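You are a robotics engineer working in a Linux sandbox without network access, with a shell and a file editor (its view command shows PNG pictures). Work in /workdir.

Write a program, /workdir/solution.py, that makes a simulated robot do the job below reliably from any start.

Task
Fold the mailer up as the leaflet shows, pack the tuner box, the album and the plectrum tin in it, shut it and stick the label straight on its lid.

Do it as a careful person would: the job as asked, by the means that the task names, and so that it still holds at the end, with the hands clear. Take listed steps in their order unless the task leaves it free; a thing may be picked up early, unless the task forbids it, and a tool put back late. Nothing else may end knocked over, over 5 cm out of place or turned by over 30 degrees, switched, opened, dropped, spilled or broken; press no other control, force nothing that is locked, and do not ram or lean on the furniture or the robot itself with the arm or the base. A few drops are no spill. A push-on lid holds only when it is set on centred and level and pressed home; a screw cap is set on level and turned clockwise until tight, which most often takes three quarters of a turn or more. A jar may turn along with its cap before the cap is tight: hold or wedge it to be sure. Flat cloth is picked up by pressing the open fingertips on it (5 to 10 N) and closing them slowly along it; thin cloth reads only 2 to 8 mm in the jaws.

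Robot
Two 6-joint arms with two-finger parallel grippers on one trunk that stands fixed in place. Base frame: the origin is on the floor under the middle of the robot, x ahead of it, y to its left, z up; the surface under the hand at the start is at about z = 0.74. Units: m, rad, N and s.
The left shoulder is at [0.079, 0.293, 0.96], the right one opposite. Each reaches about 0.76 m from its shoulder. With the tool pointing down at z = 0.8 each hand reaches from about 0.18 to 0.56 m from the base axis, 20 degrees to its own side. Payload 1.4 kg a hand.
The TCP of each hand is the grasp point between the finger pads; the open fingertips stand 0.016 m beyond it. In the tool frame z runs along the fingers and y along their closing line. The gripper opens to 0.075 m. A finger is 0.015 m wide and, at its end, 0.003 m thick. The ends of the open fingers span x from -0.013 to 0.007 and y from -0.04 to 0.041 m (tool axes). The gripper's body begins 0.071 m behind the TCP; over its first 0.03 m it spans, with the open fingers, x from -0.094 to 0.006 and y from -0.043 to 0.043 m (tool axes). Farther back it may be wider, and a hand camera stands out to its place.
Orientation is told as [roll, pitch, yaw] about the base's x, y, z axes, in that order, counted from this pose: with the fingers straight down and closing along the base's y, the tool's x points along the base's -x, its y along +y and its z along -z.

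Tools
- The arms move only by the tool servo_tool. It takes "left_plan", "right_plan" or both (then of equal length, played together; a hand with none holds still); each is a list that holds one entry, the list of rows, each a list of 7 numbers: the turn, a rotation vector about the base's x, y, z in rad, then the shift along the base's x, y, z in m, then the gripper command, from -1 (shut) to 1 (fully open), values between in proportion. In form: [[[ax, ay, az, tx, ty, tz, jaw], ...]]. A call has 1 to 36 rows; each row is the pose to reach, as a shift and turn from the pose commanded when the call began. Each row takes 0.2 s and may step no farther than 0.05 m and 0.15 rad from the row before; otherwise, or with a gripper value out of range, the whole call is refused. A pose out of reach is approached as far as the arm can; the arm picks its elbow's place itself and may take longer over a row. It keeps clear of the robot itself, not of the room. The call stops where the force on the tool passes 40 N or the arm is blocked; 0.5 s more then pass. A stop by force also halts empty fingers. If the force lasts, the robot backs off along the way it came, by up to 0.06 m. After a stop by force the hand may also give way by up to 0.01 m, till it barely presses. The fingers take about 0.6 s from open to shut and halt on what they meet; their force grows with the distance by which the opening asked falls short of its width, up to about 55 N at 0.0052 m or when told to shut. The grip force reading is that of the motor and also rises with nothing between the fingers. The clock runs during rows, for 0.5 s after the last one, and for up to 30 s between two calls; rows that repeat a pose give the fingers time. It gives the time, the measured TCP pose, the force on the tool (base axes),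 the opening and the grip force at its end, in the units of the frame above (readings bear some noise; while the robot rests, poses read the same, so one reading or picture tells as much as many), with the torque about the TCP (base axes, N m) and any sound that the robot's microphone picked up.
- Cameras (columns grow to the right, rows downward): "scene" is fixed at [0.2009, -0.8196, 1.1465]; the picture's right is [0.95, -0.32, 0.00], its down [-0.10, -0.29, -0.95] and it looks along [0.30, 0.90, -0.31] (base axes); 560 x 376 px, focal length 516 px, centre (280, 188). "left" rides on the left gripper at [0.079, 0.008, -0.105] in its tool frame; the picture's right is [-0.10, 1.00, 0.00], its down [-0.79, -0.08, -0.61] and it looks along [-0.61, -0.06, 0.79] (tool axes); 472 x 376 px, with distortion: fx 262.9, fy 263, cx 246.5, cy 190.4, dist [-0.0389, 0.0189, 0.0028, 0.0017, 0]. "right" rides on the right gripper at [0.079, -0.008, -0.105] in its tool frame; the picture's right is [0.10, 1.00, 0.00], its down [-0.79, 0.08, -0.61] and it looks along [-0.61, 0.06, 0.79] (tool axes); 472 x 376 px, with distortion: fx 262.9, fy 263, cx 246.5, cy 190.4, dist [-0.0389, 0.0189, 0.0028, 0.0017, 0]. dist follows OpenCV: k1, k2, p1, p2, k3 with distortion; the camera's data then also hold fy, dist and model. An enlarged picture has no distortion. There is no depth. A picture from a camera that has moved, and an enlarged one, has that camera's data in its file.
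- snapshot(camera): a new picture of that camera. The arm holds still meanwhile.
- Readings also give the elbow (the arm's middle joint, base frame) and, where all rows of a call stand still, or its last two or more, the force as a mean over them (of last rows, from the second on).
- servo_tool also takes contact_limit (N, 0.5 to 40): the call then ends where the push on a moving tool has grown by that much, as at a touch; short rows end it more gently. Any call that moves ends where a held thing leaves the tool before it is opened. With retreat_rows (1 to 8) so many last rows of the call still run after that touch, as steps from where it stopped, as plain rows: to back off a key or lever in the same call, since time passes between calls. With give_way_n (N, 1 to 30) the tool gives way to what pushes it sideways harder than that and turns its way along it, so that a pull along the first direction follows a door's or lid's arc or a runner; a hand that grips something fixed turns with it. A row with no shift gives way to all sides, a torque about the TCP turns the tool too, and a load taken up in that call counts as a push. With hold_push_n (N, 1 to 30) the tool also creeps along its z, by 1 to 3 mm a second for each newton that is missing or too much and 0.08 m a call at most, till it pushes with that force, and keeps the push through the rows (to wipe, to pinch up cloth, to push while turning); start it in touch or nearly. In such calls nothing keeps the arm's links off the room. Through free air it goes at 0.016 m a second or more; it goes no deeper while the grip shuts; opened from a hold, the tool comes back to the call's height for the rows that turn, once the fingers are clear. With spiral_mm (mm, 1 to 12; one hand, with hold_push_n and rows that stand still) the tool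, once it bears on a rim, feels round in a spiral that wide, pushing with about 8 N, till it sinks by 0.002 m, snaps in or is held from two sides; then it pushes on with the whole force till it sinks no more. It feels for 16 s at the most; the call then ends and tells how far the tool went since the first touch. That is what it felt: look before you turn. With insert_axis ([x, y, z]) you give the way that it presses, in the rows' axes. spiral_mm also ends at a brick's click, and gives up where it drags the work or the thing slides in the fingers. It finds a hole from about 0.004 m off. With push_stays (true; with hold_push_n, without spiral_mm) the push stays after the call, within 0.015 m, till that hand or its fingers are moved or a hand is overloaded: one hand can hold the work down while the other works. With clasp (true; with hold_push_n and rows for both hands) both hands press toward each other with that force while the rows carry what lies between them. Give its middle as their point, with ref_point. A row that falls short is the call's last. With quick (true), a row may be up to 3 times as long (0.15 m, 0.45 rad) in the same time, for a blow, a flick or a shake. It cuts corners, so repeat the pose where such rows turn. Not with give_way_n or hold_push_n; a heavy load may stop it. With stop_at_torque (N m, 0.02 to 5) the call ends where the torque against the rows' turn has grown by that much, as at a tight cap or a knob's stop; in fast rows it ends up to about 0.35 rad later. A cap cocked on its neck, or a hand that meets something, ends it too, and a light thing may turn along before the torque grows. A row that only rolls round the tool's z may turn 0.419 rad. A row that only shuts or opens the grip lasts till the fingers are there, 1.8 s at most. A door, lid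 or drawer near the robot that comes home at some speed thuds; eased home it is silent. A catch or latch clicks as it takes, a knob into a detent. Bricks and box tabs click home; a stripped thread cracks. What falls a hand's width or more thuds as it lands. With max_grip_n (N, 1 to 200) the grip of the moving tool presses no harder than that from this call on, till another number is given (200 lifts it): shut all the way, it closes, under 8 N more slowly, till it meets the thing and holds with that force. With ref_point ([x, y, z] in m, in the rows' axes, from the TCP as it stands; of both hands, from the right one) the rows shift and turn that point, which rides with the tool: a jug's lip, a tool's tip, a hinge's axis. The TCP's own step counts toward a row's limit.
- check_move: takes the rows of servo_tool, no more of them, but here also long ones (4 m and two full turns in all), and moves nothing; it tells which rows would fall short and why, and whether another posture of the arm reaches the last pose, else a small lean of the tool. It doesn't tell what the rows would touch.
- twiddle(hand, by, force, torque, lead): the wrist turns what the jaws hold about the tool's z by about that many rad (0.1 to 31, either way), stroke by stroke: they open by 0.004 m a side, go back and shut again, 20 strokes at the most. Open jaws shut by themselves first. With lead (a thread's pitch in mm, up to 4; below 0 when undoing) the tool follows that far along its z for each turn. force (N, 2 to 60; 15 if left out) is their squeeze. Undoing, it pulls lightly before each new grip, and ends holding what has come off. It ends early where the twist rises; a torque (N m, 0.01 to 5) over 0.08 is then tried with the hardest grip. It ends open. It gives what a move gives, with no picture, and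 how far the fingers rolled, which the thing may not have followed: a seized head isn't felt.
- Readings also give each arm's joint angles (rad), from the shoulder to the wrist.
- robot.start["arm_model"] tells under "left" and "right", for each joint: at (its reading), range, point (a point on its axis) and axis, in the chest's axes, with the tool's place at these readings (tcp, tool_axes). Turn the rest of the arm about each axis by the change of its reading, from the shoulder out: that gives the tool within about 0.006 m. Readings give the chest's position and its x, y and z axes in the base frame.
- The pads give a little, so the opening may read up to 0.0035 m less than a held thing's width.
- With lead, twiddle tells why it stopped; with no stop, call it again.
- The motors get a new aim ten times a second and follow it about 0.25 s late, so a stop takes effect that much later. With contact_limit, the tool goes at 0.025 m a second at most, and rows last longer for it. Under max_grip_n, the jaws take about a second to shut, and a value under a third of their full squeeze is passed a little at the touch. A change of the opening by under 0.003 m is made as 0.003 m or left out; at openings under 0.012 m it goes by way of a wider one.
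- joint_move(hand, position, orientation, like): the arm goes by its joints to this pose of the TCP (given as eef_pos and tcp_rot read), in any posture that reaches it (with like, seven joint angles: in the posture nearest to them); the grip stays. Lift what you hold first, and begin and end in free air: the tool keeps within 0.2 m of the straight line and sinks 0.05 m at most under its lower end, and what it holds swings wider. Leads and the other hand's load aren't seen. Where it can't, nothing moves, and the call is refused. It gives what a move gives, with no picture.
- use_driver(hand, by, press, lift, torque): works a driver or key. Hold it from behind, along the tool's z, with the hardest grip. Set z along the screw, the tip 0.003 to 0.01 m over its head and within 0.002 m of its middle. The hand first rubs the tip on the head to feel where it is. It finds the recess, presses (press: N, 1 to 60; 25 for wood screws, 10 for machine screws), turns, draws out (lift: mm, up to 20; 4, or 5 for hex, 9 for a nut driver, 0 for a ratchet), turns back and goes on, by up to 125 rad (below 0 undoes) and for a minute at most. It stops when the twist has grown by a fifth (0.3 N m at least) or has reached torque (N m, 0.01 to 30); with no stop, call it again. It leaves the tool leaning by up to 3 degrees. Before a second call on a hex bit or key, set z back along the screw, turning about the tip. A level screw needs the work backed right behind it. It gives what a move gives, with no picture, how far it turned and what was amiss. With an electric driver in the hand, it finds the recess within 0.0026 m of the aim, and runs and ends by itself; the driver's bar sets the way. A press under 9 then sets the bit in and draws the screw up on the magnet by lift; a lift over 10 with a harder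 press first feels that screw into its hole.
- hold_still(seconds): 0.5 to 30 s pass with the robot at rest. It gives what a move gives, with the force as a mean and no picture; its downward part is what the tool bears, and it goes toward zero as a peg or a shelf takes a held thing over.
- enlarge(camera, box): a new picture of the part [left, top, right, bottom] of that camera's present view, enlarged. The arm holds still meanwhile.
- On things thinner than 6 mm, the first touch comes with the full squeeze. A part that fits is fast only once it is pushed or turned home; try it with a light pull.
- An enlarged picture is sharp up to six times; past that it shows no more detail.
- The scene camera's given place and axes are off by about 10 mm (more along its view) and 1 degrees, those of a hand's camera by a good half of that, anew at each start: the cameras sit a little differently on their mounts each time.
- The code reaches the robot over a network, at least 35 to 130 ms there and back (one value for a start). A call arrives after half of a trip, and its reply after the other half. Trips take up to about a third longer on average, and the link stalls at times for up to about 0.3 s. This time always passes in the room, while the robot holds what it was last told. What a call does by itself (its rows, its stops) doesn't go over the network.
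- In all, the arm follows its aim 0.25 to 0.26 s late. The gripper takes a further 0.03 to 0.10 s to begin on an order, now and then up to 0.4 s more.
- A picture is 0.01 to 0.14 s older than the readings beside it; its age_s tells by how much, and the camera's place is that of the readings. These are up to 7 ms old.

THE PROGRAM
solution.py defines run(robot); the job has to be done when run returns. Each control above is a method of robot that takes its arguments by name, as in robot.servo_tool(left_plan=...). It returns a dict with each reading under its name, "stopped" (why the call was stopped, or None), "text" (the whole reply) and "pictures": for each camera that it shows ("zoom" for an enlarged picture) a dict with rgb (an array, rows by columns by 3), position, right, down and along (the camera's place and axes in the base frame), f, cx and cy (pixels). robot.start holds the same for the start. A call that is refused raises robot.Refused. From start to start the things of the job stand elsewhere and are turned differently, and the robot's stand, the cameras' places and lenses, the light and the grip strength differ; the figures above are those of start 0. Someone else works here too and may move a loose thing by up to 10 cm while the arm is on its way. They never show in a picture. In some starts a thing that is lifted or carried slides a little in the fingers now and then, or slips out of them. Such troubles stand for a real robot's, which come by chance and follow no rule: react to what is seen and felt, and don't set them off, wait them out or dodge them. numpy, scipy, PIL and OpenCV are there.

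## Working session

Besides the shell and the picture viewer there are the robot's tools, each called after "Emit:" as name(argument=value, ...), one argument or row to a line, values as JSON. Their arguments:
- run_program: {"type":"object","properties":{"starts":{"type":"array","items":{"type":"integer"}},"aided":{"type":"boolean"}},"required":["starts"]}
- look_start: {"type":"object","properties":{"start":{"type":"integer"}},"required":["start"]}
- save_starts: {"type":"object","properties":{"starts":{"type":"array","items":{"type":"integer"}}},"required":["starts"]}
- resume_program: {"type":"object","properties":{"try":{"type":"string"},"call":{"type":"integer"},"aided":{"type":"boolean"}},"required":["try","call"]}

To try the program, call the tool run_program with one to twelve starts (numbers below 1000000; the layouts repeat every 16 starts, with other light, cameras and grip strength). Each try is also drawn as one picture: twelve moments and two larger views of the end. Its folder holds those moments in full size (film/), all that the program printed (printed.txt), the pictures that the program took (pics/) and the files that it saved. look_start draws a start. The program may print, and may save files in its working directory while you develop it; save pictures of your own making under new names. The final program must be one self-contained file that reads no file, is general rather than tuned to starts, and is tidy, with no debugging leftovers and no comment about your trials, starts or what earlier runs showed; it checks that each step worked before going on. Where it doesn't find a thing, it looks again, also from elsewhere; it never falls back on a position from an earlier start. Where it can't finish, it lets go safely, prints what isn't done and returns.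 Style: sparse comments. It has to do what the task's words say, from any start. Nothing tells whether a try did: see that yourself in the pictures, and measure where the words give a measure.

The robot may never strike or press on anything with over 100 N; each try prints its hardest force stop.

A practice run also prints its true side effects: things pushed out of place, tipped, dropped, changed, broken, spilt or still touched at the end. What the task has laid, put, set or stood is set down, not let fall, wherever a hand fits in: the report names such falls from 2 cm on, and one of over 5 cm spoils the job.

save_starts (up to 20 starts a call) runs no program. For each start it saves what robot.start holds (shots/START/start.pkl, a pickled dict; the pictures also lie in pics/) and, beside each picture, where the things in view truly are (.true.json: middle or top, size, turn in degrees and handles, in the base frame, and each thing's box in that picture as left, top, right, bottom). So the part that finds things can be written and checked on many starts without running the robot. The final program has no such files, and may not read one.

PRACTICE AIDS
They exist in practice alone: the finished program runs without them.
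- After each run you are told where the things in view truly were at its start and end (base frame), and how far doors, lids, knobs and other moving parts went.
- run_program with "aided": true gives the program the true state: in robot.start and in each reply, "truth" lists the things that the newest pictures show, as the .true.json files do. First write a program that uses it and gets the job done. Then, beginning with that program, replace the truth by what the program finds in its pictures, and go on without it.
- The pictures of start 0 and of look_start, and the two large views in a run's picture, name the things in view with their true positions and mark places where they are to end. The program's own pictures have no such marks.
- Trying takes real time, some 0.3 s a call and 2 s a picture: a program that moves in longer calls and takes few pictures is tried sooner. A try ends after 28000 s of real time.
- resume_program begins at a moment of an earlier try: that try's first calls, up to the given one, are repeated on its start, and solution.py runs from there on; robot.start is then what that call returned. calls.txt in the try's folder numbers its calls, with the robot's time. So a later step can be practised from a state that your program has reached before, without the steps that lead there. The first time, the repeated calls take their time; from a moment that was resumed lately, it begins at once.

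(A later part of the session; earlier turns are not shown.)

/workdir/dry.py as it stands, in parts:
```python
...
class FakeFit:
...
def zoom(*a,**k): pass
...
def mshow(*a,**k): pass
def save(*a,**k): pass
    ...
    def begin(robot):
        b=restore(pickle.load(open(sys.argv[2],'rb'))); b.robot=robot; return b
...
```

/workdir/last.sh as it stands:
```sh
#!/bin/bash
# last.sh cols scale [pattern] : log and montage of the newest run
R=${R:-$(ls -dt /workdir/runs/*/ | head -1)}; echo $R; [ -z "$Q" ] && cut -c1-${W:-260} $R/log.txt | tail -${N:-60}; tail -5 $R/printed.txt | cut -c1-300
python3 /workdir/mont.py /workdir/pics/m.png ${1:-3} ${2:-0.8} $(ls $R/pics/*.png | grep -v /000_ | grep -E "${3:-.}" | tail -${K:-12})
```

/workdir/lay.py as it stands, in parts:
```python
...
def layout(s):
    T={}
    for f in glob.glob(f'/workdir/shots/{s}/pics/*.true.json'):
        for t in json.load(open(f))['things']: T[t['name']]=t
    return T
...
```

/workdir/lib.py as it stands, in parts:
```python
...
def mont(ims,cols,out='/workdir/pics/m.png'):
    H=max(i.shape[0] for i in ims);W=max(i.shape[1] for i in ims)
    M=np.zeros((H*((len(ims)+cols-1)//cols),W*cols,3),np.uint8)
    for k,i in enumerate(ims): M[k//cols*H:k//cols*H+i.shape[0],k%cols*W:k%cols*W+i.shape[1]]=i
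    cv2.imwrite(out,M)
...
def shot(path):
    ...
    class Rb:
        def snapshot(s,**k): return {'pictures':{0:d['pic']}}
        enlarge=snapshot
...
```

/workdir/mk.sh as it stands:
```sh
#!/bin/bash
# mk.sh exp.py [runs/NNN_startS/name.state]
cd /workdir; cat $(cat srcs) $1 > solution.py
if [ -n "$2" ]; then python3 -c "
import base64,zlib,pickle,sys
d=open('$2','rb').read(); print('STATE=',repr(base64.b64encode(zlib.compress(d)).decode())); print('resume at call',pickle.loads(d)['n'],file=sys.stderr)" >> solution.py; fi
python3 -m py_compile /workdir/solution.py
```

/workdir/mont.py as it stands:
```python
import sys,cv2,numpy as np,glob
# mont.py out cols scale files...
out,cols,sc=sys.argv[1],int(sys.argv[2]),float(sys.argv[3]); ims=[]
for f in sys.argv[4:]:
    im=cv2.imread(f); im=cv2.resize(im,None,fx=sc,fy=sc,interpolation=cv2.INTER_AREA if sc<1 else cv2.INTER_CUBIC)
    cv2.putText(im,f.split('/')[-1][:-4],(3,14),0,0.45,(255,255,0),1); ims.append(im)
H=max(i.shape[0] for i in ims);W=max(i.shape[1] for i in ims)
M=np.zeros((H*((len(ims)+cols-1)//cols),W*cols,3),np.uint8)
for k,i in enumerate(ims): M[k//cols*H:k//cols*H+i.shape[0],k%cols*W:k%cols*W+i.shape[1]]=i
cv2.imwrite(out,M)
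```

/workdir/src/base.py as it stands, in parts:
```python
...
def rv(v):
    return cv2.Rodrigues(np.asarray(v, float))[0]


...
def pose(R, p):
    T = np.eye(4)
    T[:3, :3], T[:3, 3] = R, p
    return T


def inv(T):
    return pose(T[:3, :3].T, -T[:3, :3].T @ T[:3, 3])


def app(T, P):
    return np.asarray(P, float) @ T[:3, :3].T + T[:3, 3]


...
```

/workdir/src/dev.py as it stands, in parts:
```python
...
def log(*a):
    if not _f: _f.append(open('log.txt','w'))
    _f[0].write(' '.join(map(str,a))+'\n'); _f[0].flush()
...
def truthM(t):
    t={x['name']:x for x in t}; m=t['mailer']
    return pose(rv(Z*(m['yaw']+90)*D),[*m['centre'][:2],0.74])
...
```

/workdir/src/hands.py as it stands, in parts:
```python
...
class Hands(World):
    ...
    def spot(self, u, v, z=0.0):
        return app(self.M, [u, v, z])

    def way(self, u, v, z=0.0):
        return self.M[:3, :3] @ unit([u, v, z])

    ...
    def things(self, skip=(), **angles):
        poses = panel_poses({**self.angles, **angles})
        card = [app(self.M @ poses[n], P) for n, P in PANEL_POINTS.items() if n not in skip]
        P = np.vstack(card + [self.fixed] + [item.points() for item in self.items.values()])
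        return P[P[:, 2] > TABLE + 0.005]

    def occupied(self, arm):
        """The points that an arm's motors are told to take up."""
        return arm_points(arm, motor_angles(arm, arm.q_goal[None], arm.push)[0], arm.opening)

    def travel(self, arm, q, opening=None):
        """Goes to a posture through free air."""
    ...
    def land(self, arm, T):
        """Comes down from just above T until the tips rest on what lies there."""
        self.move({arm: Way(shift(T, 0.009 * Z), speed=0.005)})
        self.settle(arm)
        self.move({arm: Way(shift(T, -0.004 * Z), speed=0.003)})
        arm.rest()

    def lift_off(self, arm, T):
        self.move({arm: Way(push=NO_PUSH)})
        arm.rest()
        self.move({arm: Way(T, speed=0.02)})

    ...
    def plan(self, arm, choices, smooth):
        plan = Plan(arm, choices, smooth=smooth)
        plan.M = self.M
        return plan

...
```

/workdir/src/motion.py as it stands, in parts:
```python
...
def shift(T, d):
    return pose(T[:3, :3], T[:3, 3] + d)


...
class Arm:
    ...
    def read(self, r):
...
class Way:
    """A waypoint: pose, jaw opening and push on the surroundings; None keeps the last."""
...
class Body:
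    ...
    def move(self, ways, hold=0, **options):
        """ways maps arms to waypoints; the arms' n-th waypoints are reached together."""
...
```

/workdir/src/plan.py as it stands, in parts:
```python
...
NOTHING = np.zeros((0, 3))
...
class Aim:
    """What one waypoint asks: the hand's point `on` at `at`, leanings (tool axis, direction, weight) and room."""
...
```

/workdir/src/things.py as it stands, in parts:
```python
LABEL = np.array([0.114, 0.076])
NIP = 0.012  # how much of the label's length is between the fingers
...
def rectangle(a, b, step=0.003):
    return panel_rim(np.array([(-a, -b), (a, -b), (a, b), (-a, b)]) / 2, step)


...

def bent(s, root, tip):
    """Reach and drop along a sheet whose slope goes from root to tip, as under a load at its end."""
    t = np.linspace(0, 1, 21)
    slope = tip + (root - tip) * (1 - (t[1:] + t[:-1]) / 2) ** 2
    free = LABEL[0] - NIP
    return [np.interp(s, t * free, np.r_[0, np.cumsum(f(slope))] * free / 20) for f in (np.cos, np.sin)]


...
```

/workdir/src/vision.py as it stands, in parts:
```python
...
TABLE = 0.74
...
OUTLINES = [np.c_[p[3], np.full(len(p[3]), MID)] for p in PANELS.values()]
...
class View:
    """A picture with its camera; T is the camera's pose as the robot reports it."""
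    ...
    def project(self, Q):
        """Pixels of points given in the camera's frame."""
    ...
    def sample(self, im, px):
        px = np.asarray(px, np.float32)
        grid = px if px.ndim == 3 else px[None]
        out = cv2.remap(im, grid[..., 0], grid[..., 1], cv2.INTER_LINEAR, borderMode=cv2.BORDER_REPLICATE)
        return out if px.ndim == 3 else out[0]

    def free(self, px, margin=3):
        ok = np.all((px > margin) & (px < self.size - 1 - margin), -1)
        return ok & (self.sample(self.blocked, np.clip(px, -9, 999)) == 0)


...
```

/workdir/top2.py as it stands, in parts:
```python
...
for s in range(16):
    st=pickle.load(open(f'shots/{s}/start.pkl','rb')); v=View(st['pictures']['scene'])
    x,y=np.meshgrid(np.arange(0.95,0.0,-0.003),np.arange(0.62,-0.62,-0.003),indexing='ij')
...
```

View /workdir/pics/m.png

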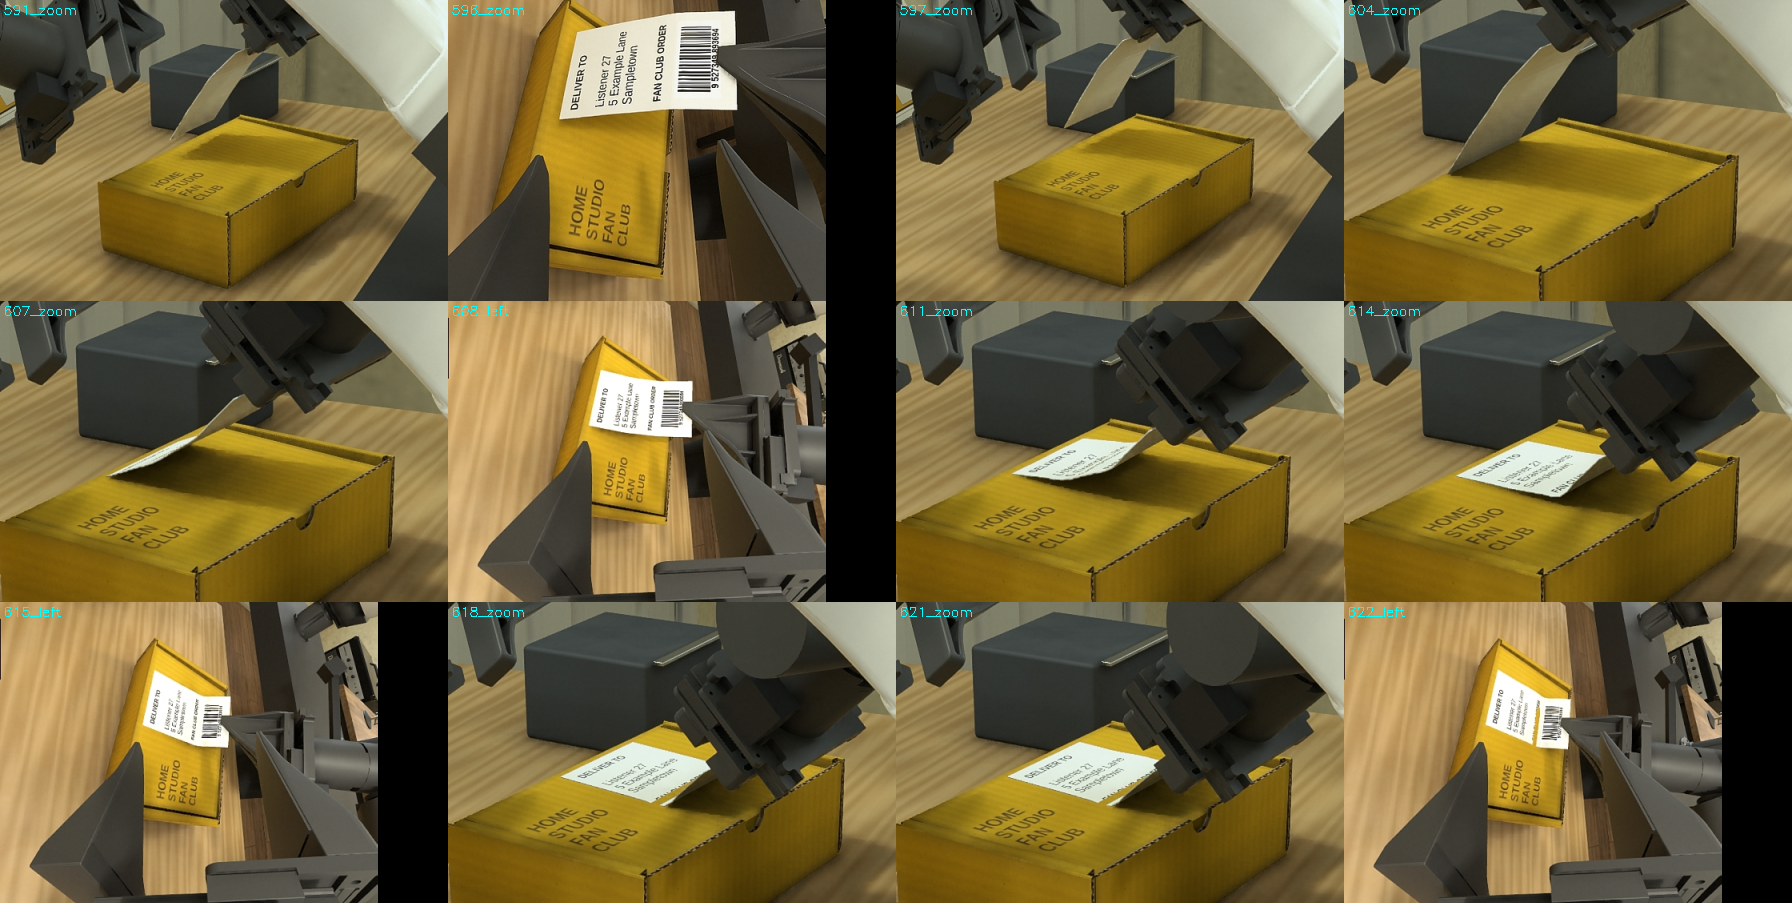

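```bash
cd /workdir
python3 - <<'E'
s=open('/workdir/src/things.py').read()
a=s.index('def bent(')
s=s[:a]+'''def bent(s, slopes):
    """Reach and drop at lengths s beyond the fingers, for the slopes of the label's three thirds."""
    knots = np.maximum(np.arange(4) * LABEL[0] / 3 - NIP, 0)
    return np.array([np.interp(s, knots, np.r_[0, np.cumsum(f(slopes) * np.diff(knots))]) for f in (np.cos, np.sin)])


def hanging(sag):
    """The held label's rim in the frame of its root: x along it, z out of its face."""
    P = rectangle(*LABEL) + [LABEL[0] / 2 - NIP, 0]
    reach, drop = bent(P[:, 0], [0, 0.8 * sag, sag])
    return np.c_[reach + np.minimum(P[:, 0], 0), P[:, 1], -drop][(P[:, 0] > 0) | (np.abs(P[:, 1]) > 0.02)]
'''
open('/workdir/src/things.py','w').write(s)
E
cat > exp/e43.py <<'E'
def dab_plan(b,arm,u,v,opening,force,other=NOTHING,lean=(0.1,-0.2)):
    choices=[]
    for s in(-1,1):
        leans=[(Z,b.way(*lean,-1),2),(Y*s,b.way(0,1),20 if opening else 0)]
        down=Aim(b.spot(u,v,0.0655),leans=leans,opening=opening,push=-force*Z,things=b.things(['lid','tuck']),other=other)
        choices.append([Aim(down.at+0.025*Z,leans=leans,opening=opening,other=other),down])
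    return b.plan(arm,choices,8)
def run(robot):
    b=begin(robot); L,R=b.left,b.right
    def lab():
        b.zoom('scene',[b.spot(0,-0.02,0.08)],0.09)
        for t in b.robot.truth:
            if t['name']=='label':
                T=truthM(b.robot.truth) if any(x['name']=='mailer' for x in b.robot.truth) else None
                log('   label',{k:v for k,v in t.items() if k not in('name','box','size')}, T is not None and ((app(inv(T),t['centre'])*1000).round(1), round(np.arctan2(T[1,0],T[0,0])/D,1)))
    b.move({R:Way(pose(R.goal[:3,:3],b.spot(-0.036,-0.0216,0.085)))}); mshow(b,R)
    p=dab_plan(b,L,0.012,-0.015,0,10,b.occupied(R),(-0.3,-0.5)); log(p.costs)
    b.travel(L,p.Q[0],0); b.land(L,p.poses[1]); b.move({L:Way(push=-10*Z)}); mshow(b,L); lab()
    u=b.way(1,0)
    b.move({R:Way(opening=0.016)},hold=2); mshow(b,R,'open'); lab()
    T=R.goal
    for d,h in((0.006,0.003),(0.012,0.006),(0.02,0.008),(0.03,0.008),(0.045,0.005),(0.06,-0.02)):
        b.move({R:Way(shift(T,-d*u-h*Z),speed=0.003)}); mshow(b,R,d); lab()
    b.lift_off(L,p.poses[0]); lab()
    save(b,'released')
E
./mk.sh exp/e43.py runs/074_start3/laid.state
```

```text
resume at call 555
```

Emit:
resume_program(
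  try="074_start3",
  call=555,
  aided=true,
)

```text
start 3: the program ran to its end; ended at 1188 s after 26 calls; force stops 0; side effects: none; picture: runs/075_start3/film.png
truly, at the start (base frame, m): mailer middle [0.364, -0.008, 0.741], turned -90.0 degrees; tuner box middle [0.432, 0.293, 0.749], turned 22.0 degrees; mailer inside top [0.368, -0.008, 0.743], turned -90.0 degrees; album middle [0.573, 0.24, 0.748], turned 86.0 degrees; plectrum tin middle [0.256, 0.31, 0.748], turned -111.0 degrees; label middle [0.484, -0.266, 0.815], turned -97.0 degrees; mailer front wall middle [0.266, -0.007, 0.741], turned to 0.0 degrees (shut 90.0, open 0.0); mailer right front ear middle [0.266, -0.142, 0.741], turned to -0.0 degrees (shut 90.0, open 0.0); mailer left inner wall middle [0.365, 0.201, 0.741], turned to 0.0 degrees (shut 90.0, open 0.0); mailer right outer wall middle [0.362, -0.148, 0.741], turned to 0.0 degrees (shut 90.0, open 0.0); mailer left wall top middle [0.365, 0.167, 0.741], turned to 0.0 degrees (shut 90.0, open 0.0); mailer right wall top middle [0.362, -0.183, 0.741], turned to 0.0 degrees (shut 90.0, open 0.0); mailer left outer wall middle [0.365, 0.132, 0.741], turned to 0.0 degrees (shut 90.0, open 0.0); mailer left front ear middle [0.268, 0.128, 0.741], turned to -0.0 degrees (shut 90.0, open 0.0); mailer right inner wall middle [0.362, -0.217, 0.741], turned to 0.0 degrees (shut 90.0, open 0.0); mailer back wall middle [0.462, -0.009, 0.741], turned to -0.0 degrees (shut 90.0, open 0.0)
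truly, at the end (base frame, m): mailer middle [0.366, 0.005, 0.741], turned -101.0 degrees; tuner box middle [0.432, 0.293, 0.749], turned 22.0 degrees; album middle [0.573, 0.24, 0.748], turned 86.0 degrees; plectrum tin middle [0.256, 0.31, 0.748], turned -111.0 degrees; label middle [0.365, -0.019, 0.805], turned -100.0 degrees; mailer lid middle [0.367, 0.004, 0.802], turned to 91.4 degrees (shut 90.0, open 0.0); mailer back wall middle [0.431, -0.008, 0.773], turned to 90.7 degrees (shut 90.0, open 0.0); mailer front wall middle [0.301, 0.017, 0.773], turned to 89.4 degrees (shut 90.0, open 0.0); mailer tuck flap middle [0.304, 0.016, 0.772], turned to 88.2 degrees (shut 90.0, open 0.0); mailer right wall top middle [0.347, -0.099, 0.805], turned to 80.3 degrees (shut 90.0, open 0.0); mailer right lid wing middle [0.349, -0.089, 0.779], turned to 94.1 degrees (shut 90.0, open 0.0); mailer right inner wall middle [0.348, -0.095, 0.775], turned to 98.9 degrees (shut 90.0, open 0.0); mailer left wall top middle [0.386, 0.108, 0.805], turned to 80.1 degrees (shut 90.0, open 0.0); mailer left lid wing middle [0.384, 0.099, 0.779], turned to 92.9 degrees (shut 90.0, open 0.0); mailer right outer wall middle [0.346, -0.102, 0.773], turned to 89.6 degrees (shut 90.0, open 0.0); mailer left inner wall middle [0.385, 0.104, 0.775], turned to 99.2 degrees (shut 90.0, open 0.0)
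truly, parts that move: mailer front wall turns from 90 (shut) to 0 (open) degrees: 0 at the start, 0 to 89.4 on the way, 89.4 at the end; mailer right front ear turns from 90 (shut) to 0 (open) degrees: -0 at the start, -0 to 89.6 on the way, 89.6 at the end; mailer left inner wall turns from 90 (shut) to 0 (open) degrees: 0 at the start, 0 to 99.2 on the way, 99.2 at the end; mailer right outer wall turns from 90 (shut) to 0 (open) degrees: 0 at the start, 0 to 89.6 on the way, 89.6 at the end; mailer left wall top turns from 90 (shut) to 0 (open) degrees: 0 at the start, 0 to 80.1 on the way, 80.1 at the end; mailer right wall top turns from 90 (shut) to 0 (open) degrees: 0 at the start, 0 to 80.3 on the way, 80.3 at the end; mailer left outer wall turns from 90 (shut) to 0 (open) degrees: 0 at the start, 0 to 89.6 on the way, 89.6 at the end; mailer left front ear turns from 90 (shut) to 0 (open) degrees: -0 at the start, -0 to -0 on the way, -0 at the end
```

```bash
cd /workdir && N=40 W=200 K=9 ./last.sh 3 0.8
```

```text
/workdir/runs/075_start3/
556  r goal [-36.  -21.6  85. ] at [-33.  -24.   84.4] rot [-0.1 -0.9 -0.3] F [ 0.4  0.2 -1.4] w 0.0004 {'lid': 91.5, 'tuck': 88.1, 'front': 89.3, 'top_r': 80.3, 'wing_r': 94.2, 'fear_r': 89.6, 'inner
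[np.float64(0.2440719389897587), np.float64(0.04768419295844688)]
   travel left 5 0.012
563  l goal [ 11.1 -15.   64.9] at [ 12.1 -15.5  66.1] rot [-0.3 -0.5 -0.3] F [-0.1 -0.2  8.3] w 0.0 {}
   label {'centre': [0.371, -0.02, 0.819], 'yaw': -100.0, 'tilt': 1, 'foot_top_z': [0.804, 0.833]} (array([  9.7, -23.6,  79. ]), np.float64(-11.0))
565 open r goal [-36.  -21.6  85. ] at [-35.1 -24.3  85.7] rot [-0.5  0.3  0.1] F [ 0.4 -0.2 -1.3] w 0.0162 {}
   label {'centre': [0.368, -0.019, 0.816], 'yaw': -100.0, 'tilt': 1, 'foot_top_z': [0.804, 0.828]} (array([  6.5, -23.2,  76. ]), np.float64(-11.0))
567 0.006 r goal [-42.  -21.6  82. ] at [-42.  -21.5  82.5] rot [ 0.4  0.4 -0.2] F [-0.2 -1.4  1.1] w 0.0162 {}
   label {'centre': [0.367, -0.019, 0.813], 'yaw': -100.0, 'tilt': 1, 'foot_top_z': [0.804, 0.821]} (array([  5.6, -23.4,  73. ]), np.float64(-11.0))
569 0.012 r goal [-48.  -21.6  79. ] at [-48.5 -25.2  76.3] rot [-0.4  0.7  0. ] F [0.6 0.4 0.1] w 0.0162 {}
   label {'centre': [0.365, -0.019, 0.807], 'yaw': -100.0, 'tilt': 1, 'foot_top_z': [0.803, 0.811]} (array([  3.6, -23.7,  67. ]), np.float64(-11.0))
571 0.02 r goal [-56.  -21.6  77. ] at [-58.2 -27.   73.3] rot [-0.8  0.9 -0.3] F [ 0.6 -0.7  0.9] w 0.0162 {}
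   label {'centre': [0.365, -0.019, 0.804], 'yaw': -100.0, 'tilt': 1, 'foot_top_z': [0.802, 0.807]} (array([  3.6, -23.7,  64. ]), np.float64(-11.0))
573 0.03 r goal [-66.  -21.6  77. ] at [-67.7 -27.4  74.3] rot [-1.   0.1 -0.3] F [ 0.6 -1.8  0.3] w 0.0162 {}
   label {'centre': [0.365, -0.019, 0.804], 'yaw': -100.0, 'tilt': 1, 'foot_top_z': [0.802, 0.807]} (array([  3.6, -23.7,  64. ]), np.float64(-11.0))
575 0.045 r goal [-81.  -21.6  80. ] at [-81.4 -24.9  77.3] rot [-0.8 -0.1 -0.3] F [ 0.6 -1.2 -0.5] w 0.0162 {}
   label {'centre': [0.365, -0.019, 0.804], 'yaw': -100.0, 'tilt': 1, 'foot_top_z': [0.802, 0.807]} (array([  3.6, -23.7,  64. ]), np.float64(-11.0))
577 0.06 r goal [-96.  -21.6 105. ] at [-95.4 -24.8 102.3] rot [-0.6 -0.3 -0.2] F [ 0.3 -0.3  0. ] w 0.0162 {'inner_l': 99.2}
   label {'centre': [0.365, -0.019, 0.804], 'yaw': -100.0, 'tilt': 1, 'foot_top_z': [0.802, 0.807]} (array([  3.6, -23.7,  64. ]), np.float64(-11.0))
   label {'centre': [0.365, -0.019, 0.805], 'yaw': -100.0, 'tilt': 2, 'foot_top_z': [0.802, 0.807]} (array([  3.6, -23.7,  65. ]), np.float64(-11.0))
== saved released call 581 t 1188.0
```

View /workdir/pics/m.png

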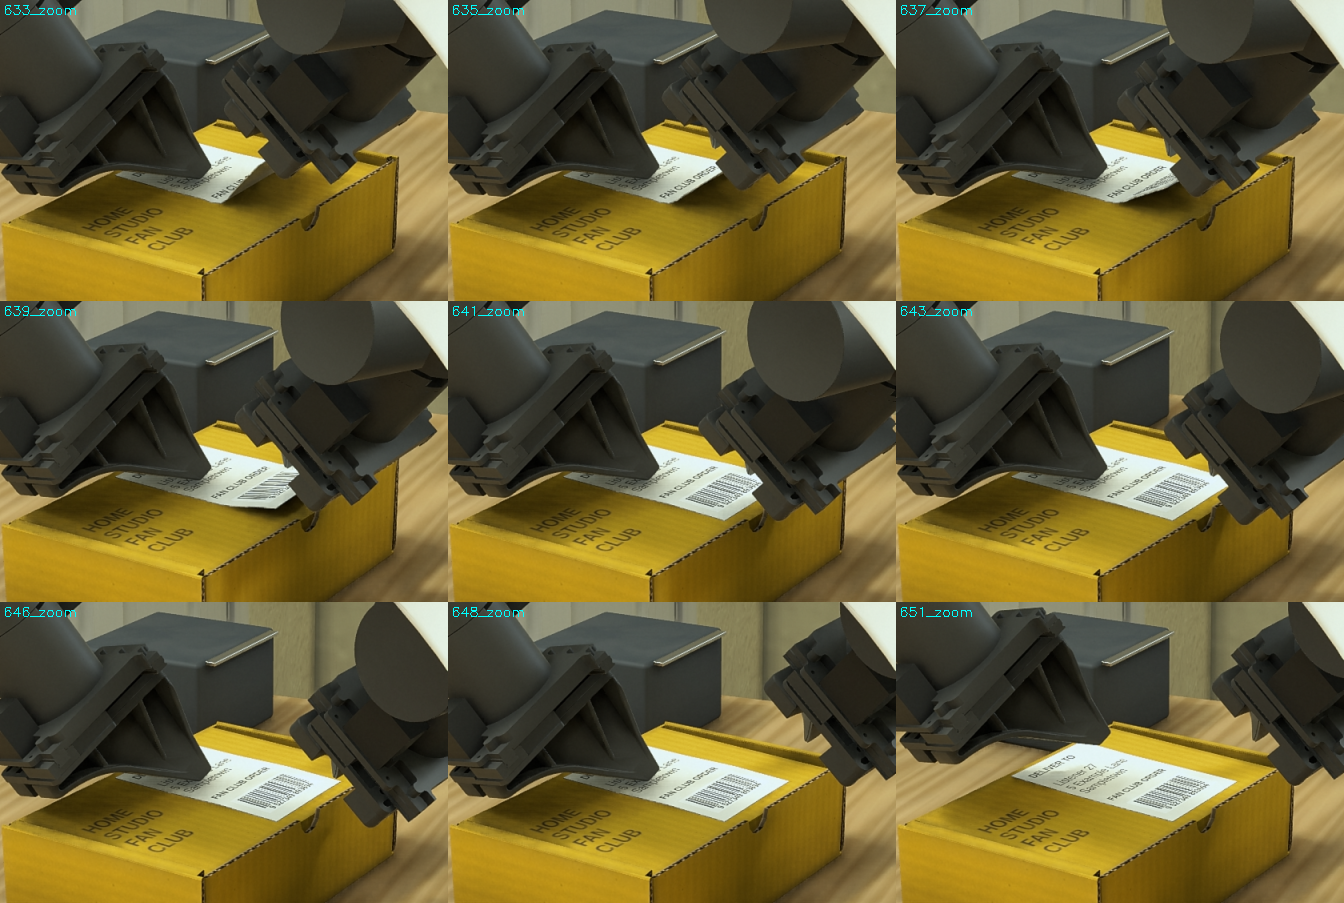

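```bash
cd /workdir; ls shots shots/0 shots/0/pics; cat > t1.py <<'E'
exec(open('lib.py').read())
rows=[]
for s in range(16):
    fs=glob.glob(f'shots/{s}/pics/*.true.json')
    T={}
    ims=[]
    for n in('tuner box','album','plectrum tin','label'):
        best=None
        for f in fs:
            d=json.load(open(f)); d=d if isinstance(d,list) else d.get('things',d)
            for t in d:
                if t['name']==n:
                    T[n]=t; l,tp,r,bt=t['box']; a=(r-l)*(bt-tp)
                    if best is None or a>best[0]: best=(a,f,t['box'])
        if best:
            im=cv2.imread(best[1].replace('.true.json','.png')); l,tp,r,bt=best[2]; cx,cy=(l+r)//2,(tp+bt)//2; h=max(r-l,bt-tp)*0.7+4
            c=cv2.getRectSubPix(im,(int(2*h),int(2*h)),(float(cx),float(cy))); ims.append(cv2.resize(c,(100,100)))
        else: ims.append(np.zeros((100,100,3),np.uint8))
    rows.append(np.hstack(ims))
    print(s,' | '.join('%s %s %s'%(np.round(t['centre'],2)[:2],t['yaw'],[int(x*1000) for x in t['size']]) for t in T.values()))
mont(rows,4)
E
python3 t1.py
```

```text
shots:
0
1
10
11
12
13
14
15
2
3
4
5
6
7
8
9

shots/0:
pics
start.pkl

shots/0/pics:
000_left.json
000_left.png
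000_left.true.json
000_right.json
000_right.png
000_right.true.json
000_scene.json
000_scene.png
000_scene.true.jsonTraceback (most recent call last):
  File "/workdir/t1.py", line 13, in <module>
    T[n]=t; l,tp,r,bt=t['box']; a=(r-l)*(bt-tp)
                      ~^^^^^^^
KeyError: 'box'
```

View /workdir/pics/m.png

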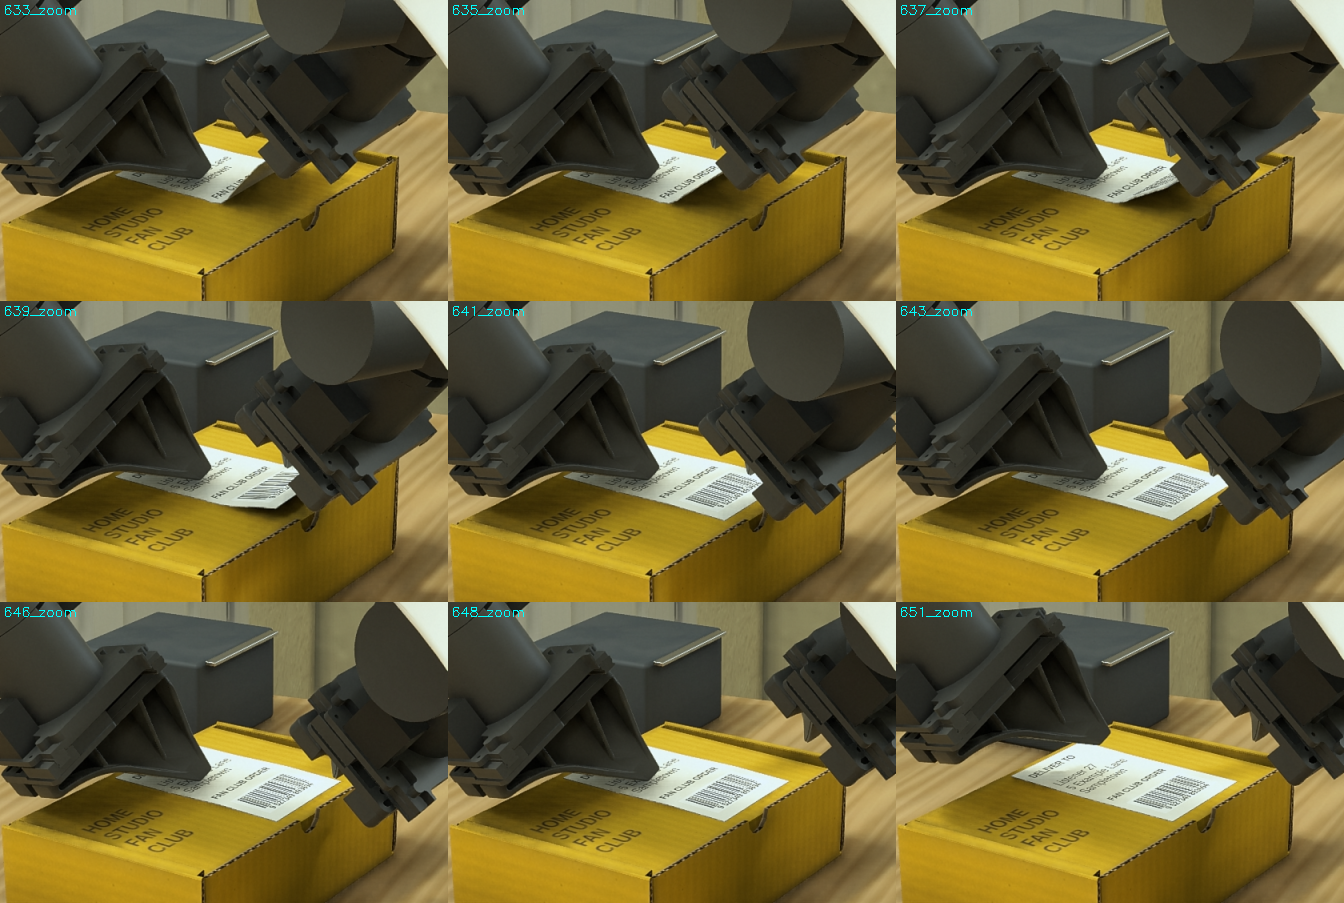

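```bash
cd /workdir && python3 -c "
import json; d=json.load(open('shots/0/pics/000_scene.true.json')); print(d[1] if isinstance(d,list) else d.keys())"; K=$(python3 -c "
import json; d=json.load(open('shots/0/pics/000_scene.true.json')); d=d if isinstance(d,list) else d['things']; print([k for k in d[1] if 'box' in k or 'px' in k or 'pix' in k][0])"); echo $K; sed -i "s/t\['box'\]/t['$K']/g" t1.py; python3 t1.py
```

```text
dict_keys(['time_s', 'things'])
boxTraceback (most recent call last):
  File "/workdir/t1.py", line 13, in <module>
    T[n]=t; l,tp,r,bt=t['box']; a=(r-l)*(bt-tp)
                      ~^^^^^^^
KeyError: 'box'
```

```bash
cd /workdir && sed -i "s/if t\['name'\]==n:/if t['name']==n and 'box' in t:/" t1.py; python3 t1.py
```

```text
0 [0.38 0.3 ] -35.0 [70, 48, 18] | [0.53 0.21] -82.0 [85, 40, 16] | [0.26 0.24] -91.0 [60, 45, 16] | [ 0.51 -0.3 ] -105.0 [76, 114, 0]
1 [0.29 0.18] -4.0 [70, 48, 18] | [0.55 0.27] 117.0 [85, 40, 16] | [0.44 0.22] -142.0 [60, 45, 16] | [ 0.55 -0.38] -62.0 [76, 114, 0]
2 [0.57 0.34] -69.0 [70, 48, 18] | [0.44 0.33] 64.0 [85, 40, 16] | [0.34 0.34] -11.0 [60, 45, 16] | [ 0.54 -0.26] -94.0 [76, 114, 0]
3 [0.43 0.29] 22.0 [70, 48, 18] | [0.57 0.24] 86.0 [85, 40, 16] | [0.26 0.31] -111.0 [60, 45, 16] | [ 0.48 -0.27] -97.0 [76, 114, 0]
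4 [0.54 0.28] -3.0 [70, 48, 18] | [0.65 0.32] 68.0 [85, 40, 16] | [0.4  0.31] 26.0 [60, 45, 16] | [ 0.59 -0.22] -90.0 [76, 114, 0]
5 [0.45 0.26] -147.0 [70, 48, 18] | [0.52 0.16] -170.0 [85, 40, 16] | [0.26 0.21] -129.0 [60, 45, 16] | [ 0.47 -0.36] -78.0 [76, 114, 0]
6 [0.37 0.2 ] 116.0 [70, 48, 18] | [0.61 0.13] 165.0 [85, 40, 16] | [0.28 0.19] -89.0 [60, 45, 16] | [ 0.5  -0.37] -95.0 [76, 114, 0]
7 [0.41 0.19] -82.0 [70, 48, 18] | [0.61 0.08] 138.0 [85, 40, 16] | [0.3  0.19] 51.0 [60, 45, 16] | [ 0.44 -0.44] -88.0 [76, 114, 0]
8 [0.42 0.27] -60.0 [70, 48, 18] | [0.57 0.24] 164.0 [85, 40, 16] | [0.28 0.31] 4.0 [60, 45, 16] | [ 0.53 -0.33] -93.0 [76, 114, 0]
9 [0.35 0.35] 142.0 [70, 48, 18] | [0.55 0.33] -171.0 [85, 40, 16] | [0.62 0.25] 67.0 [60, 45, 16] | [ 0.53 -0.25] -84.0 [76, 114, 0]
10 [0.46 0.36] 88.0 [70, 48, 18] | [0.57 0.39] -20.0 [85, 40, 16] | [0.32 0.42] 74.0 [60, 45, 16] | [ 0.5  -0.24] -82.0 [76, 114, 0]
11 [0.52 0.32] -86.0 [70, 48, 18] | [0.69 0.21] -127.0 [85, 40, 16] | [0.36 0.25] 112.0 [60, 45, 16] | [ 0.52 -0.3 ] -99.0 [76, 114, 0]
12 [0.38 0.24] 17.0 [70, 48, 18] | [0.52 0.22] -145.0 [85, 40, 16] | [0.25 0.24] 54.0 [60, 45, 16] | [ 0.5  -0.34] -101.0 [76, 114, 0]
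13 [0.33 0.21] -102.0 [70, 48, 18] | [0.49 0.19] 24.0 [85, 40, 16] | [0.23 0.16] 2.0 [60, 45, 16] | [ 0.48 -0.43] -84.0 [76, 114, 0]
14 [0.45 0.37] 156.0 [70, 48, 18] | [0.63 0.25] 25.0 [85, 40, 16] | [0.33 0.29] -149.0 [60, 45, 16] | [ 0.6  -0.22] -100.0 [76, 114, 0]
15 [0.37 0.22] -56.0 [70, 48, 18] | [0.55 0.09] -31.0 [85, 40, 16] | [0.25 0.18] -79.0 [60, 45, 16] | [ 0.53 -0.44] -85.0 [76, 114, 0]
```

View /workdir/pics/m.png

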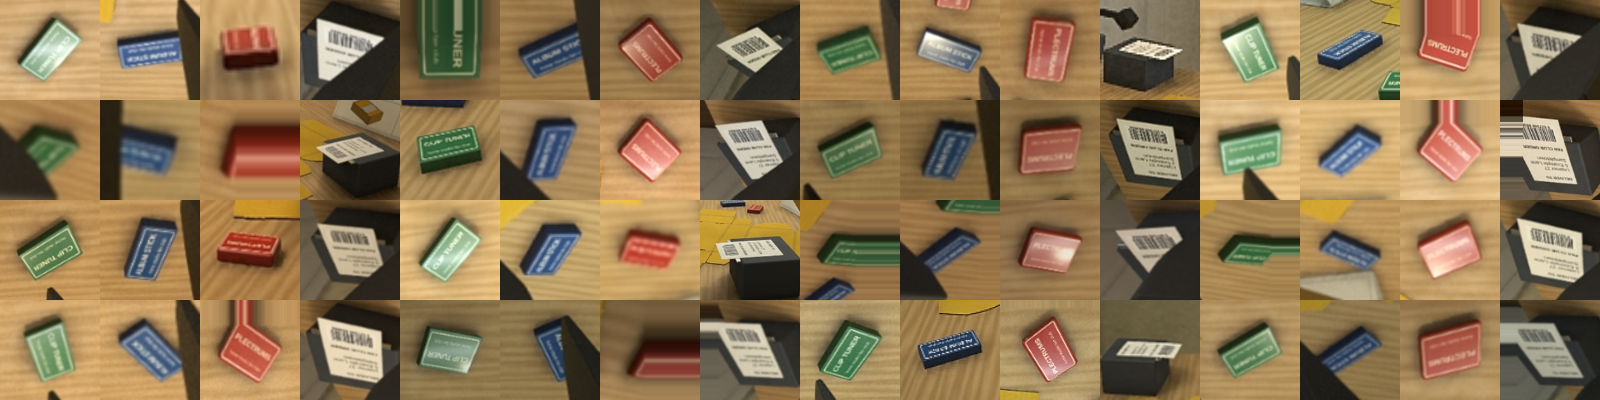

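```bash
cd /workdir && cat lay.py | head -40; cat > t1.py <<'E'
exec(open('lib.py').read())
ims=[]
for s in range(16):
    st=pickle.load(open(f'shots/{s}/start.pkl','rb')); v=View(st['pictures']['scene'])
    step=0.003
    x,y=np.meshgrid(np.arange(0.95,0.1,-step),np.arange(0.68,-0.62,-step),indexing='ij')
    Q=app(inv(v.T),np.stack([x,y,0*x+TABLE],-1)); px=v.project(Q)
    im=(v.sample(v.rgb,px)*v.free(px,0)[...,None])[:,:,::-1].copy()
    f=lambda P:np.round(np.c_[(0.68-P[:,1])/step,(0.95-P[:,0])/step]).astype(np.int32)
    M=pose(rv(Z*-6*D),[0.365,0.012,TABLE])
    for o in OUTLINES: cv2.polylines(im,[f(app(M,o))],True,(255,0,0),1)
    cv2.putText(im,str(s),(3,20),0,0.7,(255,255,255),2)
    ims.append(im)
mont(ims,4)
E
python3 t1.py
```

```text
from lib import *
def layout(s):
    T={}
    for f in glob.glob(f'/workdir/shots/{s}/pics/*.true.json'):
        for t in json.load(open(f))['things']: T[t['name']]=t
    return T
def setup(s,b=None):
    b=b or offline(s); T=layout(s); b.G=np.eye(4); cheat(b,list(T.values())); return b
if __name__=='__main__':
    ims=[]
    for s in range(16):
        b=setup(s); im=np.full((270,400,3),255,np.uint8)
        px=lambda P:np.round((np.c_[-P[:,1],-P[:,0]]*380+[200,320])*16).astype(np.int32)
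        for n,T in panel_poses({}).items():
            o=PANELS[n][3]; cv2.polylines(im,[px(app(b.M@T,np.c_[o,0*o[:,0]]))],True,(0,140,200),1,cv2.LINE_AA,4)
        for n,it in b.items.items(): cv2.polylines(im,[cv2.convexHull(px(it.corners()))],True,(0,130,0),1,cv2.LINE_AA,4)
        if len(b.fixed):
            for p in px(b.fixed): cv2.circle(im,tuple((p//16).tolist()),0,(90,90,90),-1)
            cv2.polylines(im,[cv2.convexHull(px(Block(b.label,[0.076,0.114,0.001]).corners()))],True,(0,0,255),1,cv2.LINE_AA,4)
        cv2.line(im,(0,320-57),(400,320-57),(0,0,0)); cv2.line(im,(200,250),(200,270),(0,0,0))
        cv2.putText(im,str(s),(3,14),0,0.45,(0,0,0)); cv2.rectangle(im,(0,0),(399,269),(150,150,150)); ims.append(im)
    mont(ims,4)
```

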